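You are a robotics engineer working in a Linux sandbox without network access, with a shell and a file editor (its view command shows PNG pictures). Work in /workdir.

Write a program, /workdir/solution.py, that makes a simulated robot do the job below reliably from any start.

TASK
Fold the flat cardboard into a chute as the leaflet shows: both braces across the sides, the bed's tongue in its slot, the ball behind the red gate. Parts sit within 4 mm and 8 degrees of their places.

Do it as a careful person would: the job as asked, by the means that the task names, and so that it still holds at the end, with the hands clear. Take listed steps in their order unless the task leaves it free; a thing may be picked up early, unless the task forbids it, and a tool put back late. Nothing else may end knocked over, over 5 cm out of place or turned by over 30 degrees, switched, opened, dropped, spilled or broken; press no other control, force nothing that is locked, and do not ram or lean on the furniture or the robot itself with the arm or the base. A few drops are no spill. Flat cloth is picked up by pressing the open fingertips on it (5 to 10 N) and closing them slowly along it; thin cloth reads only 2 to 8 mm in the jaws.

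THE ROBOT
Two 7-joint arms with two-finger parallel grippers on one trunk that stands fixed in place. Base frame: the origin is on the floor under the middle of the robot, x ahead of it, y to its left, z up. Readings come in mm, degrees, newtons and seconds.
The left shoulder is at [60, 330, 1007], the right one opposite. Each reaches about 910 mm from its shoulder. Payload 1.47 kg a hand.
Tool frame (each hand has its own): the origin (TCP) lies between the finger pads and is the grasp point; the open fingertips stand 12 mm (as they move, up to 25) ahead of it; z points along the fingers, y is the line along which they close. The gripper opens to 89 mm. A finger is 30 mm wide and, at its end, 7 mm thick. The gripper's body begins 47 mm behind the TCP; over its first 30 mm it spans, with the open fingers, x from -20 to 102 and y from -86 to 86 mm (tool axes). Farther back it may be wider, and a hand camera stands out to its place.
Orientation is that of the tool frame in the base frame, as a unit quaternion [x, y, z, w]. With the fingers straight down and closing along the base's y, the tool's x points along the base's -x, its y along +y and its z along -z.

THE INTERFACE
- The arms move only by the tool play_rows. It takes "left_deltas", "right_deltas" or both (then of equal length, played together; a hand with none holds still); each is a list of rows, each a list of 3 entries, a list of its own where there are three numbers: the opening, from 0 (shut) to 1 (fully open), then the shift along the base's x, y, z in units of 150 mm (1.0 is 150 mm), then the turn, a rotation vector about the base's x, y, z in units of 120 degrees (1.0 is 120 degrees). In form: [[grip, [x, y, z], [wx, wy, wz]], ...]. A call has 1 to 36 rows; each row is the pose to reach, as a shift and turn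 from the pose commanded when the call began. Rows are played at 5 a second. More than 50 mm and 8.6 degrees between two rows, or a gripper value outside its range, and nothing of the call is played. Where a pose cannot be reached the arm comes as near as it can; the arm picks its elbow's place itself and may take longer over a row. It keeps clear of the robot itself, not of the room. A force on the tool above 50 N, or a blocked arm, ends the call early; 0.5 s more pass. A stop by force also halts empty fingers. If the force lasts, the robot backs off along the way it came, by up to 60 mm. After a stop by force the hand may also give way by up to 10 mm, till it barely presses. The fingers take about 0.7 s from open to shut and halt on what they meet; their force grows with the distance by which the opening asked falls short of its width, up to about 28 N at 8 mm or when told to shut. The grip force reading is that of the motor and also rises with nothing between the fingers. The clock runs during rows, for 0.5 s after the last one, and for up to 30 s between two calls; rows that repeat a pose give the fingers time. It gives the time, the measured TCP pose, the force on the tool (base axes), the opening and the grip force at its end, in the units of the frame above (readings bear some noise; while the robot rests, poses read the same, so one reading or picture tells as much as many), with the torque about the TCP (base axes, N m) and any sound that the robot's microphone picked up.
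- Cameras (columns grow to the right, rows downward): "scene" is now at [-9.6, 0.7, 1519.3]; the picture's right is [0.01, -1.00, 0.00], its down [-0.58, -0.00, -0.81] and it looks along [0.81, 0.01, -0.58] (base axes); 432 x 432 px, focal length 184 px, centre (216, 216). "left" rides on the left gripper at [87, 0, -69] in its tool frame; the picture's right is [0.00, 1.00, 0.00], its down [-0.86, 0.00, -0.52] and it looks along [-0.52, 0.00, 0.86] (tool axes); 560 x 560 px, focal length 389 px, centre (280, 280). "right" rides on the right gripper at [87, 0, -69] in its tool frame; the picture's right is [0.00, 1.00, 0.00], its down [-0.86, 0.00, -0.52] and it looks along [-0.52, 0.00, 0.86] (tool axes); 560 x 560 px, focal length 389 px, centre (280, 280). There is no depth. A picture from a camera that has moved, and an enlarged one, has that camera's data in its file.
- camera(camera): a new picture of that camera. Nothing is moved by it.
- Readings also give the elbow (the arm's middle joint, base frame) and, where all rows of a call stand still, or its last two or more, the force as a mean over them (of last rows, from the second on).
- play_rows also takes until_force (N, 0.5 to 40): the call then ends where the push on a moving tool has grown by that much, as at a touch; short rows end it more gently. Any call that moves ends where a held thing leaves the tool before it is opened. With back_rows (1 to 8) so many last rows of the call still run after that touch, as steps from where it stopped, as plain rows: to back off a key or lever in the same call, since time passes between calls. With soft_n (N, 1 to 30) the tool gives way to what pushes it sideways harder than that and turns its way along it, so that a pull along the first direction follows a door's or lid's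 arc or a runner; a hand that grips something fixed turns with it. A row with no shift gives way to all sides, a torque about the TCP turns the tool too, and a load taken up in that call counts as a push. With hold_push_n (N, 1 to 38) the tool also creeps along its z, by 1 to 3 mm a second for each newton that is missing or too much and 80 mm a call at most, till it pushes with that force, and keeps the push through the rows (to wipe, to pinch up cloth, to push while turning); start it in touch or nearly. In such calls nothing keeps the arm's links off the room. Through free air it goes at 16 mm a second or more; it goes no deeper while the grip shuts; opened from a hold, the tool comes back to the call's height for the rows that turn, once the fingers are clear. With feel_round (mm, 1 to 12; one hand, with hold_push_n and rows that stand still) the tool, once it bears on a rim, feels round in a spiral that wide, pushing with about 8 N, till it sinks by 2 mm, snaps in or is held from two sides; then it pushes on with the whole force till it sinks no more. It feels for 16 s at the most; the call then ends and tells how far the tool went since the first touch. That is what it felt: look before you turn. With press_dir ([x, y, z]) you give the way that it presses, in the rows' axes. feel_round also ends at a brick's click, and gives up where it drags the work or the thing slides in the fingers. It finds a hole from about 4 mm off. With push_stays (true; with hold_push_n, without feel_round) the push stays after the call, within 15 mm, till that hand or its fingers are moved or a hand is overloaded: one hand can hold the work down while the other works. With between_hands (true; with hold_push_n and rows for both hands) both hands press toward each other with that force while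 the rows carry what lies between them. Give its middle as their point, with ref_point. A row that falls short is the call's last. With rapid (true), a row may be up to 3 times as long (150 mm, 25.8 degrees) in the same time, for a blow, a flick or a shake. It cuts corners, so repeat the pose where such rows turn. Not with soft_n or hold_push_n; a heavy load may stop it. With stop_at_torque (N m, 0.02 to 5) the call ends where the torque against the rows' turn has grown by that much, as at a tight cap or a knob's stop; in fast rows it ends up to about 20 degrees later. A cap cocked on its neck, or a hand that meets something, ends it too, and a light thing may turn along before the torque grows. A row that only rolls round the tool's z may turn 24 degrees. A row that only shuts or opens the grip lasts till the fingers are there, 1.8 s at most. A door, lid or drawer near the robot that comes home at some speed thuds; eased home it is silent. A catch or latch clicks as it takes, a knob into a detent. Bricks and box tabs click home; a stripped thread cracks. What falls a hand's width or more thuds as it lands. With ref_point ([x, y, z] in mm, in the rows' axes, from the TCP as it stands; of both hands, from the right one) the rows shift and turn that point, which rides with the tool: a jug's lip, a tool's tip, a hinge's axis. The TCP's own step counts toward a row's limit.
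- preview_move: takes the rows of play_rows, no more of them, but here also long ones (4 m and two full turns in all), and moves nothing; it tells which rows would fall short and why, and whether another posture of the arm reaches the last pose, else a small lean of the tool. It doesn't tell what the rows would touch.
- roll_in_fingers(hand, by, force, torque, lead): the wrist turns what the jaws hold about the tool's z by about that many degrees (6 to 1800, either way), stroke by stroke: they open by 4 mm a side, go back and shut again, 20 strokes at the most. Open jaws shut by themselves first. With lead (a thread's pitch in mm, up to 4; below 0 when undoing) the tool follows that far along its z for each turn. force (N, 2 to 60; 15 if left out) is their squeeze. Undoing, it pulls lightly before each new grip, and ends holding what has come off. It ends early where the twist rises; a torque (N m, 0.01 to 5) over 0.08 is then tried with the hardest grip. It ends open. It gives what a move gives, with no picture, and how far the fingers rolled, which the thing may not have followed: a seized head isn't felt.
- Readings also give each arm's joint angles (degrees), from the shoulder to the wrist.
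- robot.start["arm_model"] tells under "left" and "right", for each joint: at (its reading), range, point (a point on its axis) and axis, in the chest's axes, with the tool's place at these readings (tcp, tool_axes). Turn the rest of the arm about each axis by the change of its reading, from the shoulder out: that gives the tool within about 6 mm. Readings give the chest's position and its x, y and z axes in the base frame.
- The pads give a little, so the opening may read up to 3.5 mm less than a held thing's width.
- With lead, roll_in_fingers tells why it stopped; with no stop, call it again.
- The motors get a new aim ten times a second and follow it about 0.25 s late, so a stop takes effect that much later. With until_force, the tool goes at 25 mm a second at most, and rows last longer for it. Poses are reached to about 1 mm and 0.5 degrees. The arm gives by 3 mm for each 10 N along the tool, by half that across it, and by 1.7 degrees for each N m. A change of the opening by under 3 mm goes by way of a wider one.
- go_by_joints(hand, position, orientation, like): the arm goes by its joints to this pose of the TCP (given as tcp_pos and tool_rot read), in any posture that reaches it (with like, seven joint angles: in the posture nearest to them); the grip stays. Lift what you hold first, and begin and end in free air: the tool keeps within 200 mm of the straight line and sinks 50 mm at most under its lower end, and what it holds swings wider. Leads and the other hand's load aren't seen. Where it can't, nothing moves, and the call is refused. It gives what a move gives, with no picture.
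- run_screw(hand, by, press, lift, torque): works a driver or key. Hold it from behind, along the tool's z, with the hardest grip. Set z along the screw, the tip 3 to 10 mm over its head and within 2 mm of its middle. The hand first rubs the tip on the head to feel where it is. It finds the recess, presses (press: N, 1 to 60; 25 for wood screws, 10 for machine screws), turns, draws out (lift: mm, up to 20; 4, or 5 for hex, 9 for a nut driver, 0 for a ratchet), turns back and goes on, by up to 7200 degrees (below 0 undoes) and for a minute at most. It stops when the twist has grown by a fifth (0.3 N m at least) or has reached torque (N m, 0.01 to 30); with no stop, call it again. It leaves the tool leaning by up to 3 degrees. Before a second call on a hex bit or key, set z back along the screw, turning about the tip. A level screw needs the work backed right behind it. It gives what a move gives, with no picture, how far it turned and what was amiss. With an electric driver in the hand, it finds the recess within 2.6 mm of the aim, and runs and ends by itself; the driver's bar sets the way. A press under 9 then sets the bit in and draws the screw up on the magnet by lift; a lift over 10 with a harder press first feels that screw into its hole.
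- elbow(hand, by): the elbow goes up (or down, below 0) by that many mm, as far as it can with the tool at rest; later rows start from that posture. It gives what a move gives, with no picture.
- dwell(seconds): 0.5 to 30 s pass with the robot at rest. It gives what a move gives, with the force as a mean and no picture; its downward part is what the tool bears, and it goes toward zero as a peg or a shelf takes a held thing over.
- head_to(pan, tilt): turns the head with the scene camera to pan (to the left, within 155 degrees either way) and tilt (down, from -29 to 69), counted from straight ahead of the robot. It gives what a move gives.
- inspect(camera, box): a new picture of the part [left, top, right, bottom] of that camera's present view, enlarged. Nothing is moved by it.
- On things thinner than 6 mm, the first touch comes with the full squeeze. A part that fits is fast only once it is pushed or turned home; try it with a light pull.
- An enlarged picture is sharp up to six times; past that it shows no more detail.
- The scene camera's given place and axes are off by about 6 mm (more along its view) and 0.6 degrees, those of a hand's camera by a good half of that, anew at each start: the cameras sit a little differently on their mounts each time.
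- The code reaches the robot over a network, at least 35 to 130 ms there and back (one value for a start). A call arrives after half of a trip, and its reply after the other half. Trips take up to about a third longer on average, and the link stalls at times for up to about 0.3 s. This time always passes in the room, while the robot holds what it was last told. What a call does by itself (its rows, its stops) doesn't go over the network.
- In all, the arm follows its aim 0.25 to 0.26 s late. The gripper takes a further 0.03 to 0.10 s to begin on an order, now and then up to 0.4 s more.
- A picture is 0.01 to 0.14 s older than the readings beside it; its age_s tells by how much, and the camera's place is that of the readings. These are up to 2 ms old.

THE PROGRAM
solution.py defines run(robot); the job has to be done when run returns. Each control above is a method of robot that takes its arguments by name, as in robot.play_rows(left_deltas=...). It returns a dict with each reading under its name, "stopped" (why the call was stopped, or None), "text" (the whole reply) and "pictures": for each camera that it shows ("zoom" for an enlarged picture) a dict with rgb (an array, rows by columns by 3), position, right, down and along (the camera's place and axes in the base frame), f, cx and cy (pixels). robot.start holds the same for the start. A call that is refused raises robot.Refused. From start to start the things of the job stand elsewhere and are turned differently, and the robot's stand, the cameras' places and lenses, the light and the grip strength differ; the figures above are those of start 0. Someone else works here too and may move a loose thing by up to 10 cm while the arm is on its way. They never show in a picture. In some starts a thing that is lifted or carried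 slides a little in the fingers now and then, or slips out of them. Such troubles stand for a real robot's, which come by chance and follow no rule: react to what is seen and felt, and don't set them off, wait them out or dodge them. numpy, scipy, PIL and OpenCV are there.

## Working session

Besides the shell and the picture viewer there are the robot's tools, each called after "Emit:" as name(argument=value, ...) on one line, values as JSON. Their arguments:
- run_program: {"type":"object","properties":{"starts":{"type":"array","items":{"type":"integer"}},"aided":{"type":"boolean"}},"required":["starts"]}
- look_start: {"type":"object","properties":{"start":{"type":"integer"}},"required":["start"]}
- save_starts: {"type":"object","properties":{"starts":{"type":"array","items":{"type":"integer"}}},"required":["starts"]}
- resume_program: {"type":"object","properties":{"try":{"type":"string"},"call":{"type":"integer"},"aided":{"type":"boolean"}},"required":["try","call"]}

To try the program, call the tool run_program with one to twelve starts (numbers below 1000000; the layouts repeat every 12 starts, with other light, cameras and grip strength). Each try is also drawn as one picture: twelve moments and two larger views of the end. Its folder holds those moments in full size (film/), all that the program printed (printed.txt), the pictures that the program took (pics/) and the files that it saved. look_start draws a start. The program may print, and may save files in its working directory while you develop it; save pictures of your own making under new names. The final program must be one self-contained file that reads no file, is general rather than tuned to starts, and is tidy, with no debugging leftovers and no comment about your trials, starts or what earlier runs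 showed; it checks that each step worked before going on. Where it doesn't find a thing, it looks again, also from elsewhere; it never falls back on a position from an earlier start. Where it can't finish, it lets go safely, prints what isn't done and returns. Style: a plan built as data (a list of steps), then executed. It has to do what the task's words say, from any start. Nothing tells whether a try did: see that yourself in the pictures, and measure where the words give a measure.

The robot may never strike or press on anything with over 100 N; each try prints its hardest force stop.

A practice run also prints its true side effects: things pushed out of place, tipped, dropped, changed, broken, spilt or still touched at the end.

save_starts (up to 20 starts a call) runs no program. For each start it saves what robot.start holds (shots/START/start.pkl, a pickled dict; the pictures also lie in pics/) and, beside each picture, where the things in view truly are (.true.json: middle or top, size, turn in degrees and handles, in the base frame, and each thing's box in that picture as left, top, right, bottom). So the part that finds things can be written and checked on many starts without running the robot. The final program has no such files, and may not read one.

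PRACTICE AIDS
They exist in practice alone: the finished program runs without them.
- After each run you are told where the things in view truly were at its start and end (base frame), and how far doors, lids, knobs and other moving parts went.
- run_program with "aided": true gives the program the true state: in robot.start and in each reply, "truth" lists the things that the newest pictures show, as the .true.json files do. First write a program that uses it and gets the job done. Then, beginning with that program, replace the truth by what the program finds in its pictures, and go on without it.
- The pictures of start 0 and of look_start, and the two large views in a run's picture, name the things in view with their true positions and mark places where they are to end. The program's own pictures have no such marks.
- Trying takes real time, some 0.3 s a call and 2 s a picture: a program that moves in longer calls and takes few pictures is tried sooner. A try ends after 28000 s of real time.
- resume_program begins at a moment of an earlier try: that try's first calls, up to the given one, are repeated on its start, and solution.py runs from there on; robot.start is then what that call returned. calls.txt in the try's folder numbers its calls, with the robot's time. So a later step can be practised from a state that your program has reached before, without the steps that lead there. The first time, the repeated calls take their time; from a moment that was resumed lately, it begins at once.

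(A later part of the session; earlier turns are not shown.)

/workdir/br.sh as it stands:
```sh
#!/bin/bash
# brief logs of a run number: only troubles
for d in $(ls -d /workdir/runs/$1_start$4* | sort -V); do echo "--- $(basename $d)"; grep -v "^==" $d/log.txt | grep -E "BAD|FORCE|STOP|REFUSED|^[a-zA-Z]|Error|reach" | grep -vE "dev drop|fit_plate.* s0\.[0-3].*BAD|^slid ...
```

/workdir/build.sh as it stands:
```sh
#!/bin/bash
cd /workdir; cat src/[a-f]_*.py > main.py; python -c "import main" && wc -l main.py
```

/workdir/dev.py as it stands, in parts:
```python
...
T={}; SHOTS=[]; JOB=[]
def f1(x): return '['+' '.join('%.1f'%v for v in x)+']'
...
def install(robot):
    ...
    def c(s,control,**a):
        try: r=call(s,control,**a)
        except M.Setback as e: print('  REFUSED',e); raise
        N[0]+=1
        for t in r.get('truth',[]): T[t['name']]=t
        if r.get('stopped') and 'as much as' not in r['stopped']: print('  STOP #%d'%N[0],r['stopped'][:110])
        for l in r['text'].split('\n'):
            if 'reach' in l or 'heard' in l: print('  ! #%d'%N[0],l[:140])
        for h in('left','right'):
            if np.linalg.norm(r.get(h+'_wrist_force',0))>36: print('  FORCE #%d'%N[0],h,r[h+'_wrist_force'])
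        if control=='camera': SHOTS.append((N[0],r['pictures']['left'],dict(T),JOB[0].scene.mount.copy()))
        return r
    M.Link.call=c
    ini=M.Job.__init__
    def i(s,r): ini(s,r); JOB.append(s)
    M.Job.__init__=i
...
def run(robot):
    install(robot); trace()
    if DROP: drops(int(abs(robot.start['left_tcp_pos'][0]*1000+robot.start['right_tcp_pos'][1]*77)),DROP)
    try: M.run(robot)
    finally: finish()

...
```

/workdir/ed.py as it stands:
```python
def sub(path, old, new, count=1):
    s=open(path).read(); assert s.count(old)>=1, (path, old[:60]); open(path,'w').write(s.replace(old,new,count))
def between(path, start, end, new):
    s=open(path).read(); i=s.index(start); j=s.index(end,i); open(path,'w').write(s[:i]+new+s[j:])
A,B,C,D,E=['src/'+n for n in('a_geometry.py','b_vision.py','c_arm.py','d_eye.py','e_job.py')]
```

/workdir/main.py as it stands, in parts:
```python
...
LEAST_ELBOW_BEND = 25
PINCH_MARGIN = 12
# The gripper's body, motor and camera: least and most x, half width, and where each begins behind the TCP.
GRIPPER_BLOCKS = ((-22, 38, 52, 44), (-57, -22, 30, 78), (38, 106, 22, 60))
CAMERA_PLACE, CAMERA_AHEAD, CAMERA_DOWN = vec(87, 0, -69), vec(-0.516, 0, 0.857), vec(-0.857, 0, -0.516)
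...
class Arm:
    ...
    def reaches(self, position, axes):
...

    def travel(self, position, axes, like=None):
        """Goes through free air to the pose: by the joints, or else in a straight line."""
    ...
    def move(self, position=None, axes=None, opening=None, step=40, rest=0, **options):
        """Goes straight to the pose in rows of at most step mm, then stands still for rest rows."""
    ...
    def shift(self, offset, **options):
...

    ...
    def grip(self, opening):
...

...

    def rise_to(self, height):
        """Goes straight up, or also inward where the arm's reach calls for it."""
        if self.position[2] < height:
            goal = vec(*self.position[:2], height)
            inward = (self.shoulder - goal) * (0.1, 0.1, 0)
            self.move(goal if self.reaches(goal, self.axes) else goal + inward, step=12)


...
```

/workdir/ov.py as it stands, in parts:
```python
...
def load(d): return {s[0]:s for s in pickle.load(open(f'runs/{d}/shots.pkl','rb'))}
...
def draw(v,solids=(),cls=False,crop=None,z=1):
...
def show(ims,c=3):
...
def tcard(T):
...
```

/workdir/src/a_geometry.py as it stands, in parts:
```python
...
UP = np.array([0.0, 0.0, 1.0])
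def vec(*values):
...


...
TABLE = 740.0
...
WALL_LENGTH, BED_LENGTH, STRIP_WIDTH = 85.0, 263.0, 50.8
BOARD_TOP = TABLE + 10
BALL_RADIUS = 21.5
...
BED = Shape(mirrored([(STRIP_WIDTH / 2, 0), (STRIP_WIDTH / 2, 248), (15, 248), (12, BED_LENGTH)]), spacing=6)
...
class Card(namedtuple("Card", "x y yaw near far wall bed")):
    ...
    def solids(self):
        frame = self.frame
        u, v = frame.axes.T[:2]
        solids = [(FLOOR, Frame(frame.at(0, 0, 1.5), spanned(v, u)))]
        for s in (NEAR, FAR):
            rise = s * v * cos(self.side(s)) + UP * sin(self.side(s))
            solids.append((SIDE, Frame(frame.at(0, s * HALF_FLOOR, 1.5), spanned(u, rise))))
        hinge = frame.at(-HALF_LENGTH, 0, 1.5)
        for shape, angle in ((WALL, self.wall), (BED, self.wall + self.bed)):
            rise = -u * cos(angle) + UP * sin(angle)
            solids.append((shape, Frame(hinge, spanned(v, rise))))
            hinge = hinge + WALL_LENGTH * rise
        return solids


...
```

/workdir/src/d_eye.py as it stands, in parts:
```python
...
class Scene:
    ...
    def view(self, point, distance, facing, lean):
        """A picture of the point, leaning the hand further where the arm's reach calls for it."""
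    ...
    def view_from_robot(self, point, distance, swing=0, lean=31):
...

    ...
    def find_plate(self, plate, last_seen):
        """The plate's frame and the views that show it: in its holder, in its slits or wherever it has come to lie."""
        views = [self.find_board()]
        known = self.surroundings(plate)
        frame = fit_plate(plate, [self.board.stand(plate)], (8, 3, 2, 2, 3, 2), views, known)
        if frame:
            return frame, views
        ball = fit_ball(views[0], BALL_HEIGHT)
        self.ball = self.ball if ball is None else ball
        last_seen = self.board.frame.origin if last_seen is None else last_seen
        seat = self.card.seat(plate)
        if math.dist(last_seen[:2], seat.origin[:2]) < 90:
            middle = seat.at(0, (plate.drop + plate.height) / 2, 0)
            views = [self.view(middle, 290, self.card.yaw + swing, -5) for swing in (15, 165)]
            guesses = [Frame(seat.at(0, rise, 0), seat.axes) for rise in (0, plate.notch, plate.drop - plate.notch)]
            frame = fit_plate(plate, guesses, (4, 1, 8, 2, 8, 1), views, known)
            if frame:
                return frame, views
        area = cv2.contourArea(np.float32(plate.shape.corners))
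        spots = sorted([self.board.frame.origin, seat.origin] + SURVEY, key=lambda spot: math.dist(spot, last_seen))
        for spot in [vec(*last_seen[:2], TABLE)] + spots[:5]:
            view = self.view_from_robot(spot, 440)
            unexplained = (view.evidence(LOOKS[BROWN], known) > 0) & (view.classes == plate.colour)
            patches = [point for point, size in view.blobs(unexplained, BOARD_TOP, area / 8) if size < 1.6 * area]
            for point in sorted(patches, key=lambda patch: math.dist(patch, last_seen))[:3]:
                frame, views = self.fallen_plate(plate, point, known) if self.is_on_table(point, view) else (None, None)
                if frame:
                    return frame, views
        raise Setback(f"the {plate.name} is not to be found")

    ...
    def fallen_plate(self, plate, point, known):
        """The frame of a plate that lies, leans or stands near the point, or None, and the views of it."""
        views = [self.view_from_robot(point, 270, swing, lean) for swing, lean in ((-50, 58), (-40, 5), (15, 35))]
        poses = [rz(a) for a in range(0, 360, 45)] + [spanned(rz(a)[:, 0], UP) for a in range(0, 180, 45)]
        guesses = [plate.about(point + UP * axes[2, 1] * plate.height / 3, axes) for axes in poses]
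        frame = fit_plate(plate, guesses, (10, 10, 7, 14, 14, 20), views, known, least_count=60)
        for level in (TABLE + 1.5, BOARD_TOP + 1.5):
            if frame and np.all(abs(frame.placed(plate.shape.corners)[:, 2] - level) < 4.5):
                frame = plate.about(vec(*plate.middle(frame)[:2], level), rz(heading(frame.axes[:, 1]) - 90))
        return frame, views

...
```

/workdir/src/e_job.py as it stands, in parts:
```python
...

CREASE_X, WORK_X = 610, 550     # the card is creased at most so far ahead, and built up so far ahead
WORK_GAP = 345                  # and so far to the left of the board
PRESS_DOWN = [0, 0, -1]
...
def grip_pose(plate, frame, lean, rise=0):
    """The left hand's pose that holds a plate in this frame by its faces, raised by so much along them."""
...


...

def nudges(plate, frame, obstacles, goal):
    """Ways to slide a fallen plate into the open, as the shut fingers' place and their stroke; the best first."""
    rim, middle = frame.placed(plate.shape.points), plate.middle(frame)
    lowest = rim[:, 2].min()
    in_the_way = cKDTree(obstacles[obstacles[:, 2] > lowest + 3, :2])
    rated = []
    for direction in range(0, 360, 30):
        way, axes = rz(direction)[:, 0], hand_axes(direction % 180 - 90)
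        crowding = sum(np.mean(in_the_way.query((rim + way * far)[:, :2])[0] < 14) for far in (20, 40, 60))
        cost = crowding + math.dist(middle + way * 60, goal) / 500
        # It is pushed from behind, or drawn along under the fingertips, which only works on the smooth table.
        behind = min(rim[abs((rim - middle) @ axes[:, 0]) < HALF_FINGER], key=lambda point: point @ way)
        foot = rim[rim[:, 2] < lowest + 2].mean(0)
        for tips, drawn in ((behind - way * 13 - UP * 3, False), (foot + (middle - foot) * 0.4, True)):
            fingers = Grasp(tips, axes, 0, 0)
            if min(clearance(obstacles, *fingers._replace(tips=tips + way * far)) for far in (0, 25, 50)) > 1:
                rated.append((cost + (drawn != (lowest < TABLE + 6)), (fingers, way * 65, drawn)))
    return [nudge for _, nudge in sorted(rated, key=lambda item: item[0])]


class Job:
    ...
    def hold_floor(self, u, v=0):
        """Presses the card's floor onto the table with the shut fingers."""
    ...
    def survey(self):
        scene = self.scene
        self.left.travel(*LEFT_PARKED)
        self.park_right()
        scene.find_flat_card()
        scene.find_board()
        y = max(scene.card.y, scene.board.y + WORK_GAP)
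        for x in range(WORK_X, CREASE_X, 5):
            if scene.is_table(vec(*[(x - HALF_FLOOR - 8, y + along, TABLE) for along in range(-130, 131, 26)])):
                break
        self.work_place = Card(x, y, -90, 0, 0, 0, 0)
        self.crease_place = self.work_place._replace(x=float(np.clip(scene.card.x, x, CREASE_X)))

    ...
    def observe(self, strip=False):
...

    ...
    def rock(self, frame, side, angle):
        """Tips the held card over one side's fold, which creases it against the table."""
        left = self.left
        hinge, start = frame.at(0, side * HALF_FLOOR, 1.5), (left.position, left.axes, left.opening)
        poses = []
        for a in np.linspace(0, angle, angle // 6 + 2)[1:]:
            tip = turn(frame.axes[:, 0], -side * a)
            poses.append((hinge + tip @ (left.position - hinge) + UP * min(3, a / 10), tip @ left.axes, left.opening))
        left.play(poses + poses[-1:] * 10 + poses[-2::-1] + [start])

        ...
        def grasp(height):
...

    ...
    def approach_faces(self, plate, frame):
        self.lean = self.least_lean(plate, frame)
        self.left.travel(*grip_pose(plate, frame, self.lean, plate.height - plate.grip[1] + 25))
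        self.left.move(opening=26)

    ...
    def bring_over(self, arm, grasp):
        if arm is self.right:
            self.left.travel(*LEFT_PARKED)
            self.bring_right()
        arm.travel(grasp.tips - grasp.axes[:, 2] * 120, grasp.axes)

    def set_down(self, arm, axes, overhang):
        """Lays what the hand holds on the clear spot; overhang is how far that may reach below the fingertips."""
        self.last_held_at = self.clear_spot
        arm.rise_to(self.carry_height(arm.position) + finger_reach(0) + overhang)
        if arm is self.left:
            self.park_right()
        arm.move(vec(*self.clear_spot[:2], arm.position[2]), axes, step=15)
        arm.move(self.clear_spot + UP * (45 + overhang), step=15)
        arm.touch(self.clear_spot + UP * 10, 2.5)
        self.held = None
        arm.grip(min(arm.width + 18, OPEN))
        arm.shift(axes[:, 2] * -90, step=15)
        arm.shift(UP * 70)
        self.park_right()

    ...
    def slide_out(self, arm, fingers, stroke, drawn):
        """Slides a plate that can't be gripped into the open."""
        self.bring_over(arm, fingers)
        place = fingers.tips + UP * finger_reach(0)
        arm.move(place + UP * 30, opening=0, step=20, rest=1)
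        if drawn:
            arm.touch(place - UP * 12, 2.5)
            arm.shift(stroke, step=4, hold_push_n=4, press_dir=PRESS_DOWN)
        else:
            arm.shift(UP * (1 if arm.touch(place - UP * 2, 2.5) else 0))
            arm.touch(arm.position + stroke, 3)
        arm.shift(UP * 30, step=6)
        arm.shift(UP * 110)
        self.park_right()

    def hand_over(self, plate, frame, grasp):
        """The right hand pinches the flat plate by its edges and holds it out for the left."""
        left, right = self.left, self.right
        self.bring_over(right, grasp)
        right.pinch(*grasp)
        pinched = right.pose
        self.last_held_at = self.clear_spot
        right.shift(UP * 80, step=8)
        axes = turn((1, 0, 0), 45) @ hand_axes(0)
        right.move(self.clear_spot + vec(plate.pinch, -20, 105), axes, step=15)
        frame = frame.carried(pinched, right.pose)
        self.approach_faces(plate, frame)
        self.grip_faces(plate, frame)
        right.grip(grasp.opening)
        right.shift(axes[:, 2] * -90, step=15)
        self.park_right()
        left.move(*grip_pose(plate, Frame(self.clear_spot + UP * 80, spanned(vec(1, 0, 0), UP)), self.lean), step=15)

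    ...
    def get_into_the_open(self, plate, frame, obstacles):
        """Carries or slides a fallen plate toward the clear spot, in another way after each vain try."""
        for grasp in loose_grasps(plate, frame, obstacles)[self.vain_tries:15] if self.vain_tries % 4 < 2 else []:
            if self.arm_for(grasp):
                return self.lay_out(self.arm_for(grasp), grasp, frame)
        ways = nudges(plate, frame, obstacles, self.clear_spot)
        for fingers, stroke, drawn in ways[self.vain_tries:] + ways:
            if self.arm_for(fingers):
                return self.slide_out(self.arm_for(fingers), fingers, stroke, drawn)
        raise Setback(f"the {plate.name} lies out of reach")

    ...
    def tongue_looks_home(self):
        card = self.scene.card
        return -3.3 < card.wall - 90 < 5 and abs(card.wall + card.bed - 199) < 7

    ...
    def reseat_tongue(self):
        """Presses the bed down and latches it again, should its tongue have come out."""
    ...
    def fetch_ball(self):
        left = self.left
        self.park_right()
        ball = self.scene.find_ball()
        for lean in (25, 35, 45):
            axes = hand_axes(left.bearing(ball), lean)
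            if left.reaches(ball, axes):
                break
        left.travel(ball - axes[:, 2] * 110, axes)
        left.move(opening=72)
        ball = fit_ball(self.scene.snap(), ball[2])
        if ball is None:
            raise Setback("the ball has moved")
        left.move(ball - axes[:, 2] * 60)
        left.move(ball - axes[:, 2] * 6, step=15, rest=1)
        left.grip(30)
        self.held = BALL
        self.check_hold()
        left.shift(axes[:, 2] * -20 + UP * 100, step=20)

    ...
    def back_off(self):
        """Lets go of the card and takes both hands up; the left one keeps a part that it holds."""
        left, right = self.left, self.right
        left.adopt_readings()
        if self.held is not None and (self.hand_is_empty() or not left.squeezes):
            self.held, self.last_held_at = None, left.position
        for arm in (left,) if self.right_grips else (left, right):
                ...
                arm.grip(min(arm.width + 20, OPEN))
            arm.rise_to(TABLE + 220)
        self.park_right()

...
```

```bash
cd /workdir && for s in 12 14 19; do echo "-- $s"; sed -n '/== .*fold the bed/,/the check failed\|== .*gate/p' runs/064_start$s/log.txt | sed -E -e 's/ +/ /g' | cut -c1-170 | head -16; done; sed -n '/#7[0-9] /,/#9[0-9] /p' runs/064_start12/log.txt | cut -c1-190 | head
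```

```text
-- 12
== #371 t=680 fold the bed over and latch its tongue
 #375 touch right True left [1.0 -0.3 10.4] w0.0
 #382 observe_card [556.4 326.8 -86.4 89.3 88.5 31.0 -7.6] err [1.4 -0.2 -0.4 0.4 -0.2 4.3 -6.3] s0.98 n662
 #391 touch left True left [0.7 -0.8 32.0] w5.8
 #393 confirm_card [555.4 323.9 -86.4 89.5 88.2 112.3 85.1] err [1.4 1.9 0.6 0.6 -0.4 0.3 -0.2] s0.92 n58
 ! #400 heard: click
 #413 observe_card [555.6 325.5 -86.4 89.6 88.4 91.7 148.8] err [1.6 0.5 0.6 0.5 -0.1 0.3 41.2] s0.86 n606
fold the bed over and latch its tongue: the check failed
-- 14
== #422 t=825 fold the bed over and latch its tongue
 #426 touch right True left [1.1 0.8 10.5] w0.2
 #433 observe_card [557.7 212.9 -90.0 88.3 90.0 23.9 2.6] err [-2.3 -1.1 0.0 0.6 0.1 -2.3 4.1] s0.93 n652
 #442 touch left True left [-0.3 -0.1 31.8] w5.1
 #444 confirm_card [556.5 211.9 -90.5 87.7 90.2 112.2 85.1] err [-0.5 0.9 -0.5 0.0 0.3 0.2 -0.2] s0.87 n73
 ! #451 heard: click
 #464 observe_card [556.3 215.7 -90.3 88.9 89.1 91.8 160.1] err [-1.7 -0.3 -0.3 0.5 -0.1 0.4 52.6] s0.89 n641
fold the bed over and latch its tongue: the check failed
-- 19
== #329 t=647 fold the bed over and latch its tongue
 #333 touch right True left [0.4 0.1 10.5] w0.0
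 #340 observe_card [563.4 214.9 -90.7 89.3 88.8 25.3 -0.5] err [0.4 -0.1 0.3 0.4 0.1 -0.5 1.1] s0.95 n663
 #349 touch left True left [0.2 -1.0 31.9] w4.7
 #351 confirm_card [562.6 212.3 -91.1 89.1 88.7 112.5 85.1] err [0.6 1.3 -0.1 0.2 -0.0 0.5 -0.4] s0.90 n64
 ! #358 heard: click
 #371 observe_card [563.1 213.8 -90.9 89.3 88.7 91.9 105.0] err [0.1 0.8 0.1 0.4 -0.0 0.2 -2.4] s0.93 n614
== #371 t=724 fit the red gate
  #77 observe_card [609.7 307.7 -93.5 0.2 -0.6 27.4 -6.2] err [1.7 0.7 0.5 0.2 -0.6 2.5 -4.2] s1.00 n665
== #77 t=126 crease the sides' folds
  #81 confirm_card [610.1 308.7 -93.4 0.3 0.1 25.3 -3.4] err [2.1 1.7 0.6 0.3 0.1 0.4 -1.4] s1.00 n187
  STOP #84 stopped in row 6 (left hand): the force on the tool passed its limit at 50 N (the readings are from after the 
  #84 play failed left miss [-27.4 2.2 1.7] F [-1.2, -2.8, 5.3] joints [22.5, 34.2, -44.6, 122.9, -81.1, -4.2, 166.7]
crease the sides' folds: stopped in row 6 (left hand): the force on the tool passed its limit at 50 N (the readings are from after the stop); the commanded pose is now the measured one
  #85 touch left True left [-0.6 1.3 22.9] w50.6
  #93 observe_card [611.7 309.8 -88.6 8.8 0.5 25.2 -3.5] err [1.7 0.8 0.4 0.5 0.2 0.4 -1.5] s0.99 n634
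```

```bash
cd /workdir && cat > seg.sh <<'EOF'
#!/bin/bash
# seg.sh run_start 'from pattern' lines
grep -A$3 -m1 -E "$2" /workdir/runs/$1/log.txt | grep -vE "find_board|fit_ball" | sed -E -e 's/([0-9]{2,})\.[0-9]/\1/g' -e 's/\.0([] ,])/\1/g' -e 's/ +/ /g' -e 's/; the commanded.*//' | cut -c1-${4:-140}
EOF
chmod +x seg.sh; ./seg.sh 064_start21 "DEV DROP low" 12; echo; ./seg.sh 064_start16 "Do hand_over red" 32; python - <<'EOF'
from ov import *
for r,a,b in(('064_start21',230,300),('064_start16',520,760)):
    S=load(r); last=None
    for n,s in S.items():
        c=np.array(tcard(s[2])[:3])
        if a<n<b and (last is None or abs(c-last).max()>1.5): print(r,n,c)
        last=c
EOF
```

```text
DEV DROP low brace 2 [652 146 882]
fit the low brace: dev drop
 #212 observe_card [562 157 -90 89 88 24 -2.4] err [-0.6 1.4 -0.4 0.4 -0.1 -1 -0.9] s0.93 n681
 #216 touch left False left [-0.1 -0.6 -0.1] w0.1
 #220 fit_plate [701 -143 764 -6.1 1.7 -3.2 0] low brace err [34 -286 9.2] s0.00 n0 BAD
 #226 fit_plate [553 147 740 0.5 -40 -0.4 0] low brace err [-113 4 -15] s0.00 n4 BAD
 #238 fit_plate [665 143 756 0.5 -0.1 -0.7 8] low brace err [-1.3 0.9 1.6] s0.68 n173
Do take_upright low brace [665 144 741] up [-0. -0. 1.] nz -0.01
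 #248 confirm_card [565 141 -84 89 88 22 -2.1] err [-0.9 1.1 0.4 1.1 -0.6 -1.9 -0.7] s0.81 n207
fit the low brace: the cardboard has moved
 #255 observe_card [565 140 -84 88 89 24 -2.2] err [-0.4 0.7 0.4 0.4 -0 -0.5 -0.8] s0.93 n688

Do hand_over red gate [511 78 741] up [0. 1. 0.] nz 1.00 w45
 #701 touch right True left [0.3 -0.7 5.6] w56
 #718 confirm_card [544 274 -103 89 88 91 106] err [0.6 0.2 -0.4 0.6 -0.2 0.5 -1.9] s0.96 n292
fit the red gate: the cardboard has moved
 #725 observe_card [544 274 -103 89 88 91 105] err [0.9 0.1 -0.5 0.3 -0.2 0.5 -2.9] s0.91 n541
 #729 confirm_card [544 273 -103 89 88 91 105] err [0.7 -0.1 -0.5 0.5 -0.3 0.4 -2.4] s0.94 n270
 #731 touch left True left [-0.3 0.1 6.6] w2.9
 #734 touch left True left [1.3 0.2 7.1] w2.9
 #737 touch left True left [-1.7 -0.3 6.8] w2.9
 #740 touch left True left [0.2 -0.1 6.4] w2.9
 #743 touch left True left [-1.7 -0.1 6] w2.9
 #748 touch left True left [1.3 0.4 28] w2.9
fit the red gate: the red gate doesn't go into its slits as it is held
 #758 observe_card [543 274 -105 90 87 90 106] err [2 -0.3 0 -0.2 0.5 0.1 -2] s0.81 n566
 #762 touch left False left [-0.5 0.9 -0.1] w0.0
 #766 fit_plate [488 15 775 -5.2 5.4 -2.3 0] red gate err [-68 -78 34] s0.25 n19 BAD
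 #778 fit_plate [558 93 743 2.5 0.4 1 0] red gate err [1.4 -0.1 2.4] s0.93 n236
Do lay_out left [559 61 741] up [-0. 1. 0.] nz 1.00 w65
 #781 touch left True left [-0.2 0.1 5.7] w77
 #788 touch left True left [0 -0.6 10] w64
 #794 fit_plate [487 20 776 -13 8 -1.7 0] red gate err [-71 -77 35] s0.21 n15 BAD
 #806 fit_plate [559 97 743 2.5 0.1 0.3 0] red gate err [0.9 -0.2 2.2] s0.98 n241
Do hand_over red gate [560 65 741] up [-0. 1. 0.] nz 1.00 w45
 #811 touch right True left [0.2 0.4 5.5] w56
 #828 confirm_card [542 275 -104 90 87 91 105] err [1.3 0.1 0.3 0.6 -0.3 0.5 -2.4] s0.86 n245
 #830 touch left False left [0.9 -0.7 0.4] w2.9
 #839 observe_card [543 274 -105 90 88 90 106] err [1.5 0.1 -0.1 -0.2 0.4 0.2 -2] s0.93 n651
 #843 touch left True left [1 0.2 7.5] w0.1
== #844 t=1561 set the ball behind the gate
064_start21 232 [581. 156. -82.]
064_start21 235 [566. 140. -85.]
064_start21 283 [569. 141. -85.]
064_start21 297 [570. 139. -85.]
064_start16 521 [561. 314. -91.]
064_start16 539 [563. 317. -91.]
064_start16 582 [562. 280. -95.]
064_start16 630 [563. 278. -95.]
064_start16 684 [ 544.  274. -103.]
064_start16 755 [ 541.  275. -105.]
```

```bash
cd /workdir && python - <<'EOF'
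from ed import *
sub(A,'(BED, self.wall + self.bed))','(BED, min(self.wall + self.bed, BED_SLOPE)))')
sub(A,'BOARD_TOP = TABLE + 10','BED_SLOPE = 199.0    # the sum of the strip\'s two folds when the bed lies in the chute\nBOARD_TOP = TABLE + 10')
sub(E,"and abs(card.wall + card.bed - 199) < 7","and card.wall + card.bed > BED_SLOPE - 7")
sub(E,'''        left = self.left
        self.hold_floor(75)
        card = self.observe(strip=True)
''','''        left = self.left
        if self.scene.card.wall + self.scene.card.bed > 160:
            return self.reseat_tongue()
        self.hold_floor(75)
        card = self.observe(strip=True)
''')
sub(E,"self.crease_place = self.work_place._replace(x=float(np.clip(scene.card.x, x, CREASE_X)))",
 "self.crease_place = self.work_place._replace(x=float(np.clip(scene.card.x, x, CREASE_X)), y=min(y, CREASE_Y))")
sub(E,'''CREASE_X, WORK_X = 610, 550     # the card is creased at most so far ahead, and built up so far ahead
WORK_GAP = 345                  # and so far to the left of the board''','''CREASE_X, CREASE_Y = 610, 240   # the card is creased at most so far ahead and to the left
WORK_X, WORK_GAP = 550, 345     # it is built up so far ahead, and so far to the left of the board''')
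sub(D,"self.view_from_robot(point, 270, swing, lean) for swing, lean in ((-50, 58), (-40, 5), (15, 35))","self.view_from_robot(point, 350, swing, lean) for swing, lean in ((-50, 55), (-40, 5), (15, 35))")
sub(D,"[:, 2] - level) < 4.5)","[:, 2] - level - 1.5) < 5)")
sub(D,"self.view(middle, 290,","self.view(middle, 310,")
between(C,'    def rise_to(self','\0' if 0 else '            self.move(goal if self.reaches','''    def above(self, position, axes, height):
        """The place at that height over the position, or farther inward where the arm's reach calls for it."""
        goal = vec(*position[:2], height)
        return goal if self.reaches(goal, axes) else goal + (self.shoulder - goal) * (0.1, 0.1, 0)

    def approach(self, position, axes):
        """Goes to a low pose from above, since a move by the joints swings wide."""
        self.travel(self.above(position, axes, max(CLEAR_HEIGHT, position[2])), axes)
        self.move(position, step=25)

    def rise(self, height=CLEAR_HEIGHT):
        if self.position[2] < height:
''')
sub(C,"            self.move(goal if self.reaches(goal, self.axes) else goal + inward, step=12)","            self.move(self.above(self.position, self.axes, height), step=12)")
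sub(C,"PINCH_MARGIN = 12\n","PINCH_MARGIN = 12\nCLEAR_HEIGHT = TABLE + 220\n")
sub(E,"arm.rise_to(TABLE + 220)","arm.rise()")
sub(E,"arm.rise_to(self.carry_height","arm.rise(self.carry_height")
sub(E,"self.left.travel(*grip_pose(plate, frame, self.lean, plate.height - plate.grip[1] + 25))","self.left.approach(*grip_pose(plate, frame, self.lean, plate.height - plate.grip[1] + 25))")
sub(E,"arm.travel(grasp.tips - grasp.axes[:, 2] * 120, grasp.axes)","arm.approach(grasp.tips - grasp.axes[:, 2] * 120, grasp.axes)")
sub(E,"left.travel(ball - axes[:, 2] * 110, axes)","left.approach(ball - axes[:, 2] * 110, axes)")
sub(E,"        arm.shift(UP * 70)\n","        arm.rise()\n")
sub(E,"        arm.shift(UP * 110)\n","        arm.rise()\n")
sub(E,"        right.shift(axes[:, 2] * -90, step=15)\n","        right.shift(axes[:, 2] * -90, step=15)\n        right.rise()\n")
sub(E,"def nudges(plate, frame, obstacles, goal):","def nudges(plate, frame, obstacles, goal, other_way):")
sub(E,"cost + (drawn != (lowest < TABLE + 6))","cost + ((drawn == on_table) == other_way)")
sub(E,"    lowest = rim[:, 2].min()\n","    lowest, on_table = rim[:, 2].min(), rim[:, 2].max() < TABLE + 6\n")
sub(E,'''self.clear_spot)
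        for fingers, stroke, drawn in ways[self.vain_tries:] + ways:''','''self.clear_spot, other_way=self.vain_tries % 2 == 1)
        for fingers, stroke, drawn in ways[self.vain_tries // 2:] + ways:''')
# dev: report knocks on the chute and the board
sub('dev.py',"""        if control=='camera': SHOTS""","""        if control=='camera':
            j=JOB[0]; now=np.r_[tcard()[:3],T.get('small parts board',{}).get('centre',[0,0])[:2]]
            if min(tcard()[3:5])>55 and abs(now-K).max()>5 and K.any(): print('Moved #%d'%N[0],f1(now-K))
            K[:]=now
        if control=='camera': SHOTS""")
sub('dev.py',"    N=[0]\n","    N=[0]; K=np.zeros(5)\n")
sub('dev.py',"+robot.start['right_tcp_pos'][1]*77))","+robot.start['right_tcp_pos'][1]*77+float(np.sum(robot.start['pictures']['left']['rgb'][::50,::50]))))")
EOF
./build.sh
```

```text
1636 main.py
```

Emit:
run_program(starts=[24,27,28,30,32,35], aided=true)

```text
start 24: the program ran to its end; ended at 729 s after 402 calls; force stops 0; side effects: none; picture: runs/065_start24/film.png
truly, at the start (base frame, mm): fold-up chute middle [684.0, 202.0, 741.0], turned -98.0 degrees; tall brace middle [709.0, -68.0, 785.0], turned -2.0 degrees; low brace middle [717.0, 2.0, 767.0], turned -2.0 degrees; red gate middle [587.0, 7.0, 784.0], turned -2.0 degrees; orange ball middle [589.0, -63.0, 771.0], turned -92.0 degrees; yellow towel middle [625.0, -311.0, 768.0]; fold-up chute near side middle [619.0, 235.0, 741.0], turned to 0.0 degrees (shut 90.0, open 0.0); small parts board middle [651.0, -31.0, 751.0], turned -92.0 degrees
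truly, at the end (base frame, mm): fold-up chute middle [569.0, 324.0, 741.0], turned -92.0 degrees; tall brace middle [572.0, 424.0, 776.0], turned -2.0 degrees; low brace middle [568.0, 314.0, 758.0], turned -2.0 degrees; orange ball middle [589.0, -64.0, 771.0], turned -93.0 degrees; fold-up chute long bed middle [581.0, 649.0, 828.0], turned to -1.2 degrees (shut 109.0, open 0.0); fold-up chute back wall middle [575.0, 493.0, 759.0], turned to 24.7 degrees (shut 90.0, open 0.0); yellow towel middle [625.0, -311.0, 768.0]
truly, parts that move: fold-up chute near side turns from 90 (shut) to 0 (open) degrees: 0 at the start, 0 to 123.3 on the way, 88.4 at the end; fold-up chute back wall turns from 90 (shut) to 0 (open) degrees: -0 at the start, -0 to 73.4 on the way, 24.7 at the end; fold-up chute far side turns from 90 (shut) to 0 (open) degrees: 0 at the start, 0 to 123.8 on the way, 89.1 at the end; fold-up chute long bed turns from 109 (shut) to 0 (open) degrees: 0 at the start, -2.4 to 3.3 on the way, -1.2 at the end

start 27: the program ran to its end; ended at 832 s after 466 calls; force stops 0; side effects: none; picture: runs/065_start27/film.png
truly, at the start (base frame, mm): fold-up chute middle [591.0, 131.0, 741.0], turned -109.0 degrees; tall brace middle [729.0, -140.0, 785.0], turned -1.0 degrees; low brace middle [735.0, -70.0, 767.0], turned -1.0 degrees; red gate middle [605.0, -69.0, 784.0], turned -1.0 degrees; orange ball middle [609.0, -139.0, 771.0], turned -95.0 degrees; yellow towel middle [575.0, -361.0, 768.0]; fold-up chute near side middle [533.0, 176.0, 741.0], turned to 0.0 degrees (shut 90.0, open 0.0); small parts board middle [670.0, -104.0, 751.0], turned -91.0 degrees; fold-up chute far side middle [665.0, 132.0, 741.0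], turned to 0.0 degrees (shut 90.0, open 0.0)
truly, at the end (base frame, mm): fold-up chute middle [558.0, 243.0, 741.0], turned -91.0 degrees; tall brace middle [560.0, 343.0, 776.0], turned -1.0 degrees; low brace middle [558.0, 232.0, 758.0], turned -1.0 degrees; red gate middle [558.0, 297.0, 837.0], turned -1.0 degrees; orange ball middle [557.0, 320.0, 833.0], turned -45.0 degrees; fold-up chute near side middle [530.0, 268.0, 783.0], turned to 88.8 degrees (shut 90.0, open 0.0); fold-up chute long bed middle [558.0, 250.0, 785.0], turned to 107.9 degrees (shut 109.0, open 0.0); fold-up chute far side middle [586.0, 267.0, 783.0], turned to 90.0 degrees (shut 90.0, open 0.0); fold-up chute back wall middle [560.0, 372.0, 784.0], turned to 90.9 degrees (shut 90.0, open 0.0); yellow towel middle [575.0, -361.0, 768.0]
truly, parts that move: fold-up chute near side turns from 90 (shut) to 0 (open) degrees: 0 at the start, 0 to 123.5 on the way, 88.8 at the end; fold-up chute far side turns from 90 (shut) to 0 (open) degrees: 0 at the start, 0 to 125.3 on the way, 90 at the end; fold-up chute back wall turns from 90 (shut) to 0 (open) degrees: -0 at the start, -0 to 112.2 on the way, 90.9 at the end; fold-up chute long bed turns from 109 (shut) to 0 (open) degrees: 0 at the start, -2 to 108 on the way, 107.9 at the end

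start 28: the program ran to its end; ended at 1382 s after 760 calls; force stops 0; side effects: none; picture: runs/065_start28/film.png
truly, at the start (base frame, mm): fold-up chute middle [558.0, 240.0, 741.0], turned -93.0 degrees; tall brace middle [611.0, -71.0, 785.0], turned -3.0 degrees; low brace middle [620.0, -1.0, 767.0], turned -3.0 degrees; red gate middle [490.0, 6.0, 784.0], turned -3.0 degrees; orange ball middle [491.0, -64.0, 771.0], turned -93.0 degrees; fold-up chute near side middle [490.0, 269.0, 741.0], turned to 0.0 degrees (shut 90.0, open 0.0); small parts board middle [553.0, -33.0, 751.0], turned -93.0 degrees; fold-up chute far side middle [629.0, 261.0, 741.0], turned to 0.0 degrees (shut 90.0, open 0.0); yellow towel middle [525.0, -311.0, 768.0]; fold-up chute back wall middle [568.0, 413.0, 741.0], turned to -0.0 degrees (shut 90.0, open 0.0); chute leaflet middle [863.0, 252.0, 873.0], turned -81.0 degrees; fold-up chute long bed middle [578.0, 582.0, 741.0], turned to 0.0 degrees (shut 109.0, open 0.0)
truly, at the end (base frame, mm): fold-up chute middle [567.0, 323.0, 741.0], turned -93.0 degrees; tall brace middle [571.0, 422.0, 776.0], turned -3.0 degrees; low brace middle [566.0, 313.0, 758.0], turned -3.0 degrees; orange ball middle [491.0, -64.0, 771.0], turned -93.0 degrees; fold-up chute long bed middle [583.0, 639.0, 844.0], turned to -1.1 degrees (shut 109.0, open 0.0); yellow towel middle [525.0, -311.0, 768.0]; fold-up chute back wall middle [575.0, 490.0, 762.0], turned to 29.3 degrees (shut 90.0, open 0.0)
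truly, parts that move: fold-up chute near side turns from 90 (shut) to 0 (open) degrees: 0 at the start, 0 to 121.4 on the way, 87.7 at the end; fold-up chute far side turns from 90 (shut) to 0 (open) degrees: 0 at the start, 0 to 125.9 on the way, 89.9 at the end; fold-up chute back wall turns from 90 (shut) to 0 (open) degrees: -0 at the start, -0 to 76.1 on the way, 29.3 at the end; fold-up chute long bed turns from 109 (shut) to 0 (open) degrees: 0 at the start, -2 to 0.1 on the way, -1.1 at the end

start 30: the program ran to its end; ended at 676 s after 399 calls; force stops 0; side effects: none; picture: runs/065_start30/film.png
truly, at the start (base frame, mm): fold-up chute middle [671.0, 174.0, 741.0], turned -95.0 degrees; tall brace middle [713.0, -142.0, 785.0], turned -12.0 degrees; low brace middle [732.0, -75.0, 767.0], turned -12.0 degrees; red gate middle [605.0, -48.0, 784.0], turned -12.0 degrees; orange ball middle [596.0, -118.0, 771.0], turned -102.0 degrees; yellow towel middle [625.0, -361.0, 768.0]; small parts board middle [662.0, -96.0, 751.0], turned -102.0 degrees; fold-up chute near side middle [604.0, 204.0, 741.0], turned to 0.0 degrees (shut 90.0, open 0.0); fold-up chute far side middle [743.0, 193.0, 741.0], turned to 0.0 degrees (shut 90.0, open 0.0); fold-up chute back wall middle [685.0, 346.0, 741.0], turned to -0.0 degrees (shut 90.0, open 0.0); blue t-shirt middle [980.0, -132.0, 771.0]; red sock middle [955.0, -337.0, 743.0]
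truly, at the end (base frame, mm): fold-up chute middle [565.0, 252.0, 741.0], turned -91.0 degrees; tall brace middle [581.0, 352.0, 789.0], turned -2.0 degrees; orange ball middle [596.0, -120.0, 771.0], turned -102.0 degrees; fold-up chute near side middle [515.0, 278.0, 777.0], turned to 57.3 degrees (shut 90.0, open 0.0); fold-up chute far side middle [607.0, 275.0, 781.0], turned to 71.5 degrees (shut 90.0, open 0.0); fold-up chute back wall middle [569.0, 420.0, 760.0], turned to 26.0 degrees (shut 90.0, open 0.0); fold-up chute long bed middle [573.0, 575.0, 831.0], turned to -1.6 degrees (shut 109.0, open 0.0); yellow towel middle [625.0, -361.0, 768.0]
truly, parts that move: fold-up chute near side turns from 90 (shut) to 0 (open) degrees: 0 at the start, 0 to 121.7 on the way, 57.3 at the end; fold-up chute far side turns from 90 (shut) to 0 (open) degrees: 0 at the start, 0 to 123.3 on the way, 71.5 at the end; fold-up chute back wall turns from 90 (shut) to 0 (open) degrees: -0 at the start, -0 to 74.7 on the way, 26 at the end; fold-up chute long bed turns from 109 (shut) to 0 (open) degrees: 0 at the start, -2.2 to 2.7 on the way, -1.6 at the end

start 32: the program ran to its end; ended at 930 s after 528 calls; force stops 0; side effects: none; picture: runs/065_start32/film.png
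truly, at the start (base frame, mm): fold-up chute middle [601.0, 202.0, 741.0], turned -109.0 degrees; tall brace middle [612.0, -120.0, 785.0], turned -4.0 degrees; low brace middle [621.0, -50.0, 767.0], turned -4.0 degrees; red gate middle [491.0, -42.0, 784.0], turned -4.0 degrees; orange ball middle [492.0, -113.0, 771.0], turned -94.0 degrees; fold-up chute near side middle [543.0, 247.0, 741.0], turned to 0.0 degrees (shut 90.0, open 0.0); fold-up chute far side middle [676.0, 203.0, 741.0], turned to 0.0 degrees (shut 90.0, open 0.0); fold-up chute back wall middle [656.0, 365.0, 741.0], turned to -0.0 degrees (shut 90.0, open 0.0); chute leaflet middle [884.0, 193.0, 873.0], turned -93.0 degrees; small parts board middle [554.0, -81.0, 751.0], turned -94.0 degrees; yellow towel middle [525.0, -361.0, 768.0]; fold-up chute long bed middle [711.0, 526.0, 741.0], turned to 0.0 degrees (shut 109.0, open 0.0)
truly, at the end (base frame, mm): fold-up chute middle [558.0, 257.0, 741.0], turned -91.0 degrees; tall brace middle [559.0, 358.0, 776.0], turned -1.0 degrees; low brace middle [558.0, 247.0, 758.0], turned -1.0 degrees; red gate middle [557.0, 311.0, 837.0], turned -1.0 degrees; orange ball middle [559.0, 334.0, 833.0], turned -38.0 degrees; fold-up chute near side middle [529.0, 282.0, 783.0], turned to 87.9 degrees (shut 90.0, open 0.0); fold-up chute long bed middle [558.0, 263.0, 785.0], turned to 106.8 degrees (shut 109.0, open 0.0); fold-up chute far side middle [586.0, 281.0, 783.0], turned to 90.8 degrees (shut 90.0, open 0.0); fold-up chute back wall middle [560.0, 386.0, 784.0], turned to 92.0 degrees (shut 90.0, open 0.0); yellow towel middle [525.0, -361.0, 768.0]; chute leaflet middle [884.0, 193.0, 873.0], turned -93.0 degrees; small parts board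 middle [554.0, -86.0, 751.0], turned -94.0 degrees
truly, parts that move: fold-up chute near side turns from 90 (shut) to 0 (open) degrees: 0 at the start, 0 to 122.2 on the way, 87.9 at the end; fold-up chute far side turns from 90 (shut) to 0 (open) degrees: 0 at the start, 0 to 125.5 on the way, 90.8 at the end; fold-up chute back wall turns from 90 (shut) to 0 (open) degrees: -0 at the start, -0 to 112 on the way, 92 at the end; fold-up chute long bed turns from 109 (shut) to 0 (open) degrees: 0 at the start, -2.2 to 107 on the way, 106.8 at the end

start 35: the program ran to its end; ended at 959 s after 516 calls; force stops 0; side effects: none; picture: runs/065_start35/film.png
truly, at the start (base frame, mm): fold-up chute middle [716.0, 161.0, 741.0], turned -91.0 degrees; tall brace middle [726.0, -132.0, 785.0], turned -8.0 degrees; low brace middle [741.0, -63.0, 767.0], turned -8.0 degrees; red gate middle [613.0, -45.0, 784.0], turned -8.0 degrees; orange ball middle [608.0, -115.0, 771.0], turned -98.0 degrees; yellow towel middle [625.0, -361.0, 768.0]; fold-up chute near side middle [647.0, 187.0, 741.0], turned to 0.0 degrees (shut 90.0, open 0.0); small parts board middle [672.0, -89.0, 751.0], turned -98.0 degrees
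truly, at the end (base frame, mm): fold-up chute middle [560.0, 258.0, 741.0], turned -92.0 degrees; tall brace middle [563.0, 357.0, 776.0], turned -2.0 degrees; low brace middle [560.0, 247.0, 758.0], turned -2.0 degrees; red gate middle [560.0, 312.0, 837.0], turned -2.0 degrees; orange ball middle [563.0, 335.0, 833.0], turned -51.0 degrees; fold-up chute near side middle [532.0, 283.0, 783.0], turned to 87.8 degrees (shut 90.0, open 0.0); fold-up chute long bed middle [561.0, 265.0, 785.0], turned to 107.3 degrees (shut 109.0, open 0.0); fold-up chute far side middle [589.0, 281.0, 783.0], turned to 90.9 degrees (shut 90.0, open 0.0); fold-up chute back wall middle [565.0, 387.0, 784.0], turned to 91.5 degrees (shut 90.0, open 0.0); yellow towel middle [625.0, -361.0, 768.0]
truly, parts that move: fold-up chute near side turns from 90 (shut) to 0 (open) degrees: 0 at the start, 0 to 118.7 on the way, 87.8 at the end; fold-up chute back wall turns from 90 (shut) to 0 (open) degrees: -0 at the start, -0 to 112.1 on the way, 91.5 at the end; fold-up chute far side turns from 90 (shut) to 0 (open) degrees: 0 at the start, 0 to 126.8 on the way, 90.9 at the end; fold-up chute long bed turns from 109 (shut) to 0 (open) degrees: 0 at the start, -2.3 to 107.5 on the way, 107.3 at the end
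```

```bash
cd /workdir; ./br.sh 065 130 30
```

```text
--- 065_start24
DEV DROP tall brace 0 [650 -65 855]
DEV DROP low brace 2 [656 303 879]
Do take_upright low brace [668 303 741] up [-0. -0. 1.] nz -0.02
fold the bed over and latch its tongue: the left hand can't reach [571. 797. 972.]
fold the bed over and latch its tongue: the left hand can't reach [574. 798. 972.]
fold the bed over and latch its tongue: the left hand can't reach [577. 800. 973.]
fold the bed over and latch its tongue: the left hand can't reach [580. 801. 973.]
fold the bed over and latch its tongue: the left hand can't reach [583. 801. 975.]
fold the bed over and latch its tongue: the left hand can't reach [587. 803. 974.]
NOT DONE fold the bed over and latch its tongue
--- 065_start27
DEV DROP tall brace 0 [671 -140 856]
 STOP #201  12 (right hand): the held thing left the tool
DEV DROP low brace 1 [696 161 874]
Do take_upright low brace [701 146 741] up [0. 0. 1.] nz 0.00
DEV DROP red gate 2 [676 296 910]
 #393 fit_plate [687 295 771 1.2 0.2 -0.8 8] red gate err [-0.6 -1.7 -0.2] s0.54 n180 BAD
Do take_upright red gate [688 296 738] up [ 0. -0. 1.] nz -0.03
OK
--- 065_start28
DEV DROP tall brace 1 [569 28 880]
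Do slide_out left [684 29 748] [-56 32 0] False
Do slide_out left [622 77 746] [0 65 0] True
Do slide_out left [622 79 746] [0 65 0] True
Do slide_out left [621 79 746] [-32 56 0] True
Do slide_out left [621 80 746] [-32 56 0] True
Do slide_out left [620 80 745] [32 56 0] True
fit the tall brace: the tall brace can't be taken up
Do slide_out left [622 81 745] [32 56 0] True
Do slide_out left [621 81 746] [56 32 0] True
Do slide_out left [530 71 745] [65 0 0] False
Do slide_out right [686 11 751] [-32 56 0] False
Do slide_out left [650 69 741] [-32 56 0] True
Do lay_out left [626 74 741] up [0.1 1. 0. ] nz 1.00 w67
fit the tall brace: the tall brace can't be taken up
Do hand_over tall brace [559 84 741] up [-0. 1. 0.] nz 1.00 w67
DEV DROP low brace 1 [678 230 870]
Do lay_out left [672 214 741] up [0.1 1. 0. ] nz 1.00 w30
Do hand_over low brace [561 103 741] up [0. 1. 0.] nz 1.00 w30
fold the bed over and latch its tongue: the left hand can't reach [ 576. 783. 1001.]
fold the bed over and latch its tongue: the left hand can't reach [ 578. 783. 1002.]
fold the bed over and latch its tongue: the left hand can't reach [ 581. 783. 1003.]
fold the bed over and latch its tongue: the left hand can't reach [ 584. 785. 1003.]
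fold the bed over and latch its tongue: the left hand can't reach [ 587. 785. 1005.]
fold the bed over and latch its tongue: the left hand can't reach [ 589. 787. 1005.]
NOT DONE fold the bed over and latch its tongue
--- 065_start30
DEV DROP tall brace 2 [522 351 933]
Do lay_out left [443 654 793] up [ 0.6 0. -0.8] nz 0.56 w3
fit the tall brace: the tall brace is not to be found
NOT DONE fit the tall brace
--- 065_start32
DEV DROP tall brace 1 [599 146 894]
Do lay_out left [663 95 741] up [-0.6 0.8 0. ] nz 1.00 w67
Do hand_over tall brace [560 29 741] up [0. 1. 0.] nz 1.00 w67
DEV DROP low brace 2 [636 251 881]
Do lay_out left [557 252 752] up [ 0.3 -0. 1. ] nz 0.00 w3
Do take_upright low brace [638 251 741] up [-0. -0. 1.] nz -0.01
DEV DROP red gate 1 [543 36 888]
Do take_upright red gate [539 36 739] up [0. 0. 1.] nz 0.00
OK
--- 065_start35
DEV DROP tall brace 1 [653 116 892]
Do lay_out left [697 93 741] up [0.1 1. 0. ] nz 1.00 w67
Do hand_over tall brace [560 28 741] up [-0. 1. 0.] nz 1.00 w67
DEV DROP low brace 1 [704 150 873]
Do take_upright low brace [716 138 741] up [0. 0. 1.] nz 0.00
DEV DROP red gate 1 [682 236 902]
Do lay_out left [679 231 741] up [0.1 1. 0. ] nz 1.00 w65
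Do hand_over red gate [560 30 741] up [0. 1. 0.] nz 1.00 w45
OK
```

```bash
cd /workdir && ./seg.sh 065_start30 "DEV DROP tall" 16; python - <<'EOF'
from ov import *
S=load('065_start30'); ns=[n for n in S if n>168][:12]; print(ns)
print(S[ns[-1]][2]['tall brace'])
show([draw(view(S[n]),crop=((575,350,790),150)) for n in ns[:9]])
EOF
```

```text
DEV DROP tall brace 2 [522 351 933]
fit the tall brace: dev drop
 #166 observe_card [559 250 -90 71 73 26 -3] err [-0.1 -1.5 -0.5 0.8 0.1 0.3 -1.4] s1.00 n532
 #170 touch left True left [0.7 -0.2 29] w0.0
 #174 fit_plate [737 -139 773 -15 4 -3.2 0] tall brace err [165 -491 -15] s0.13 n12 BAD
 #180 fit_plate [564 350 794 -0.4 9.3 -0.3 0] tall brace err [-8 -1.5 5.6] s0.00 n3 BAD
 #192 fit_plate [462 654 765 -21 53 -41 7] tall brace err [-109 302 -23] s0.64 n104
Do lay_out left [443 654 793] up [ 0.6 0. -0.8] nz 0.56 w3
 #202 touch left True left [-0.2 0.8 11] w0.0
 #208 fit_plate [733 -138 774 -14 7.3 -6.5 0] tall brace err [161 -490 -14] s0.11 n10 BAD
 #232 fit_plate [572 350 773 0.7 9.4 0.6 8] tall brace err [0.7 -1.6 -15] s0.71 n25
fit the tall brace: the tall brace is not to be found
 #241 observe_card [559 250 -90 69 74 25 0.7] err [0 -1.4 -0.4 1 -0 -0.9 2.3] s0.99 n505
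[174, 177, 180, 183, 186, 189, 192, 208, 211, 214, 217, 220]
{'name': 'tall brace', 'centre': [572.0, 352.0, 789.0], 'size': [112.0, 3.0, 67.0], 'yaw': 0.0, 'tilt': 18, 'foot_top_z': [740.0, 838.0]}
```

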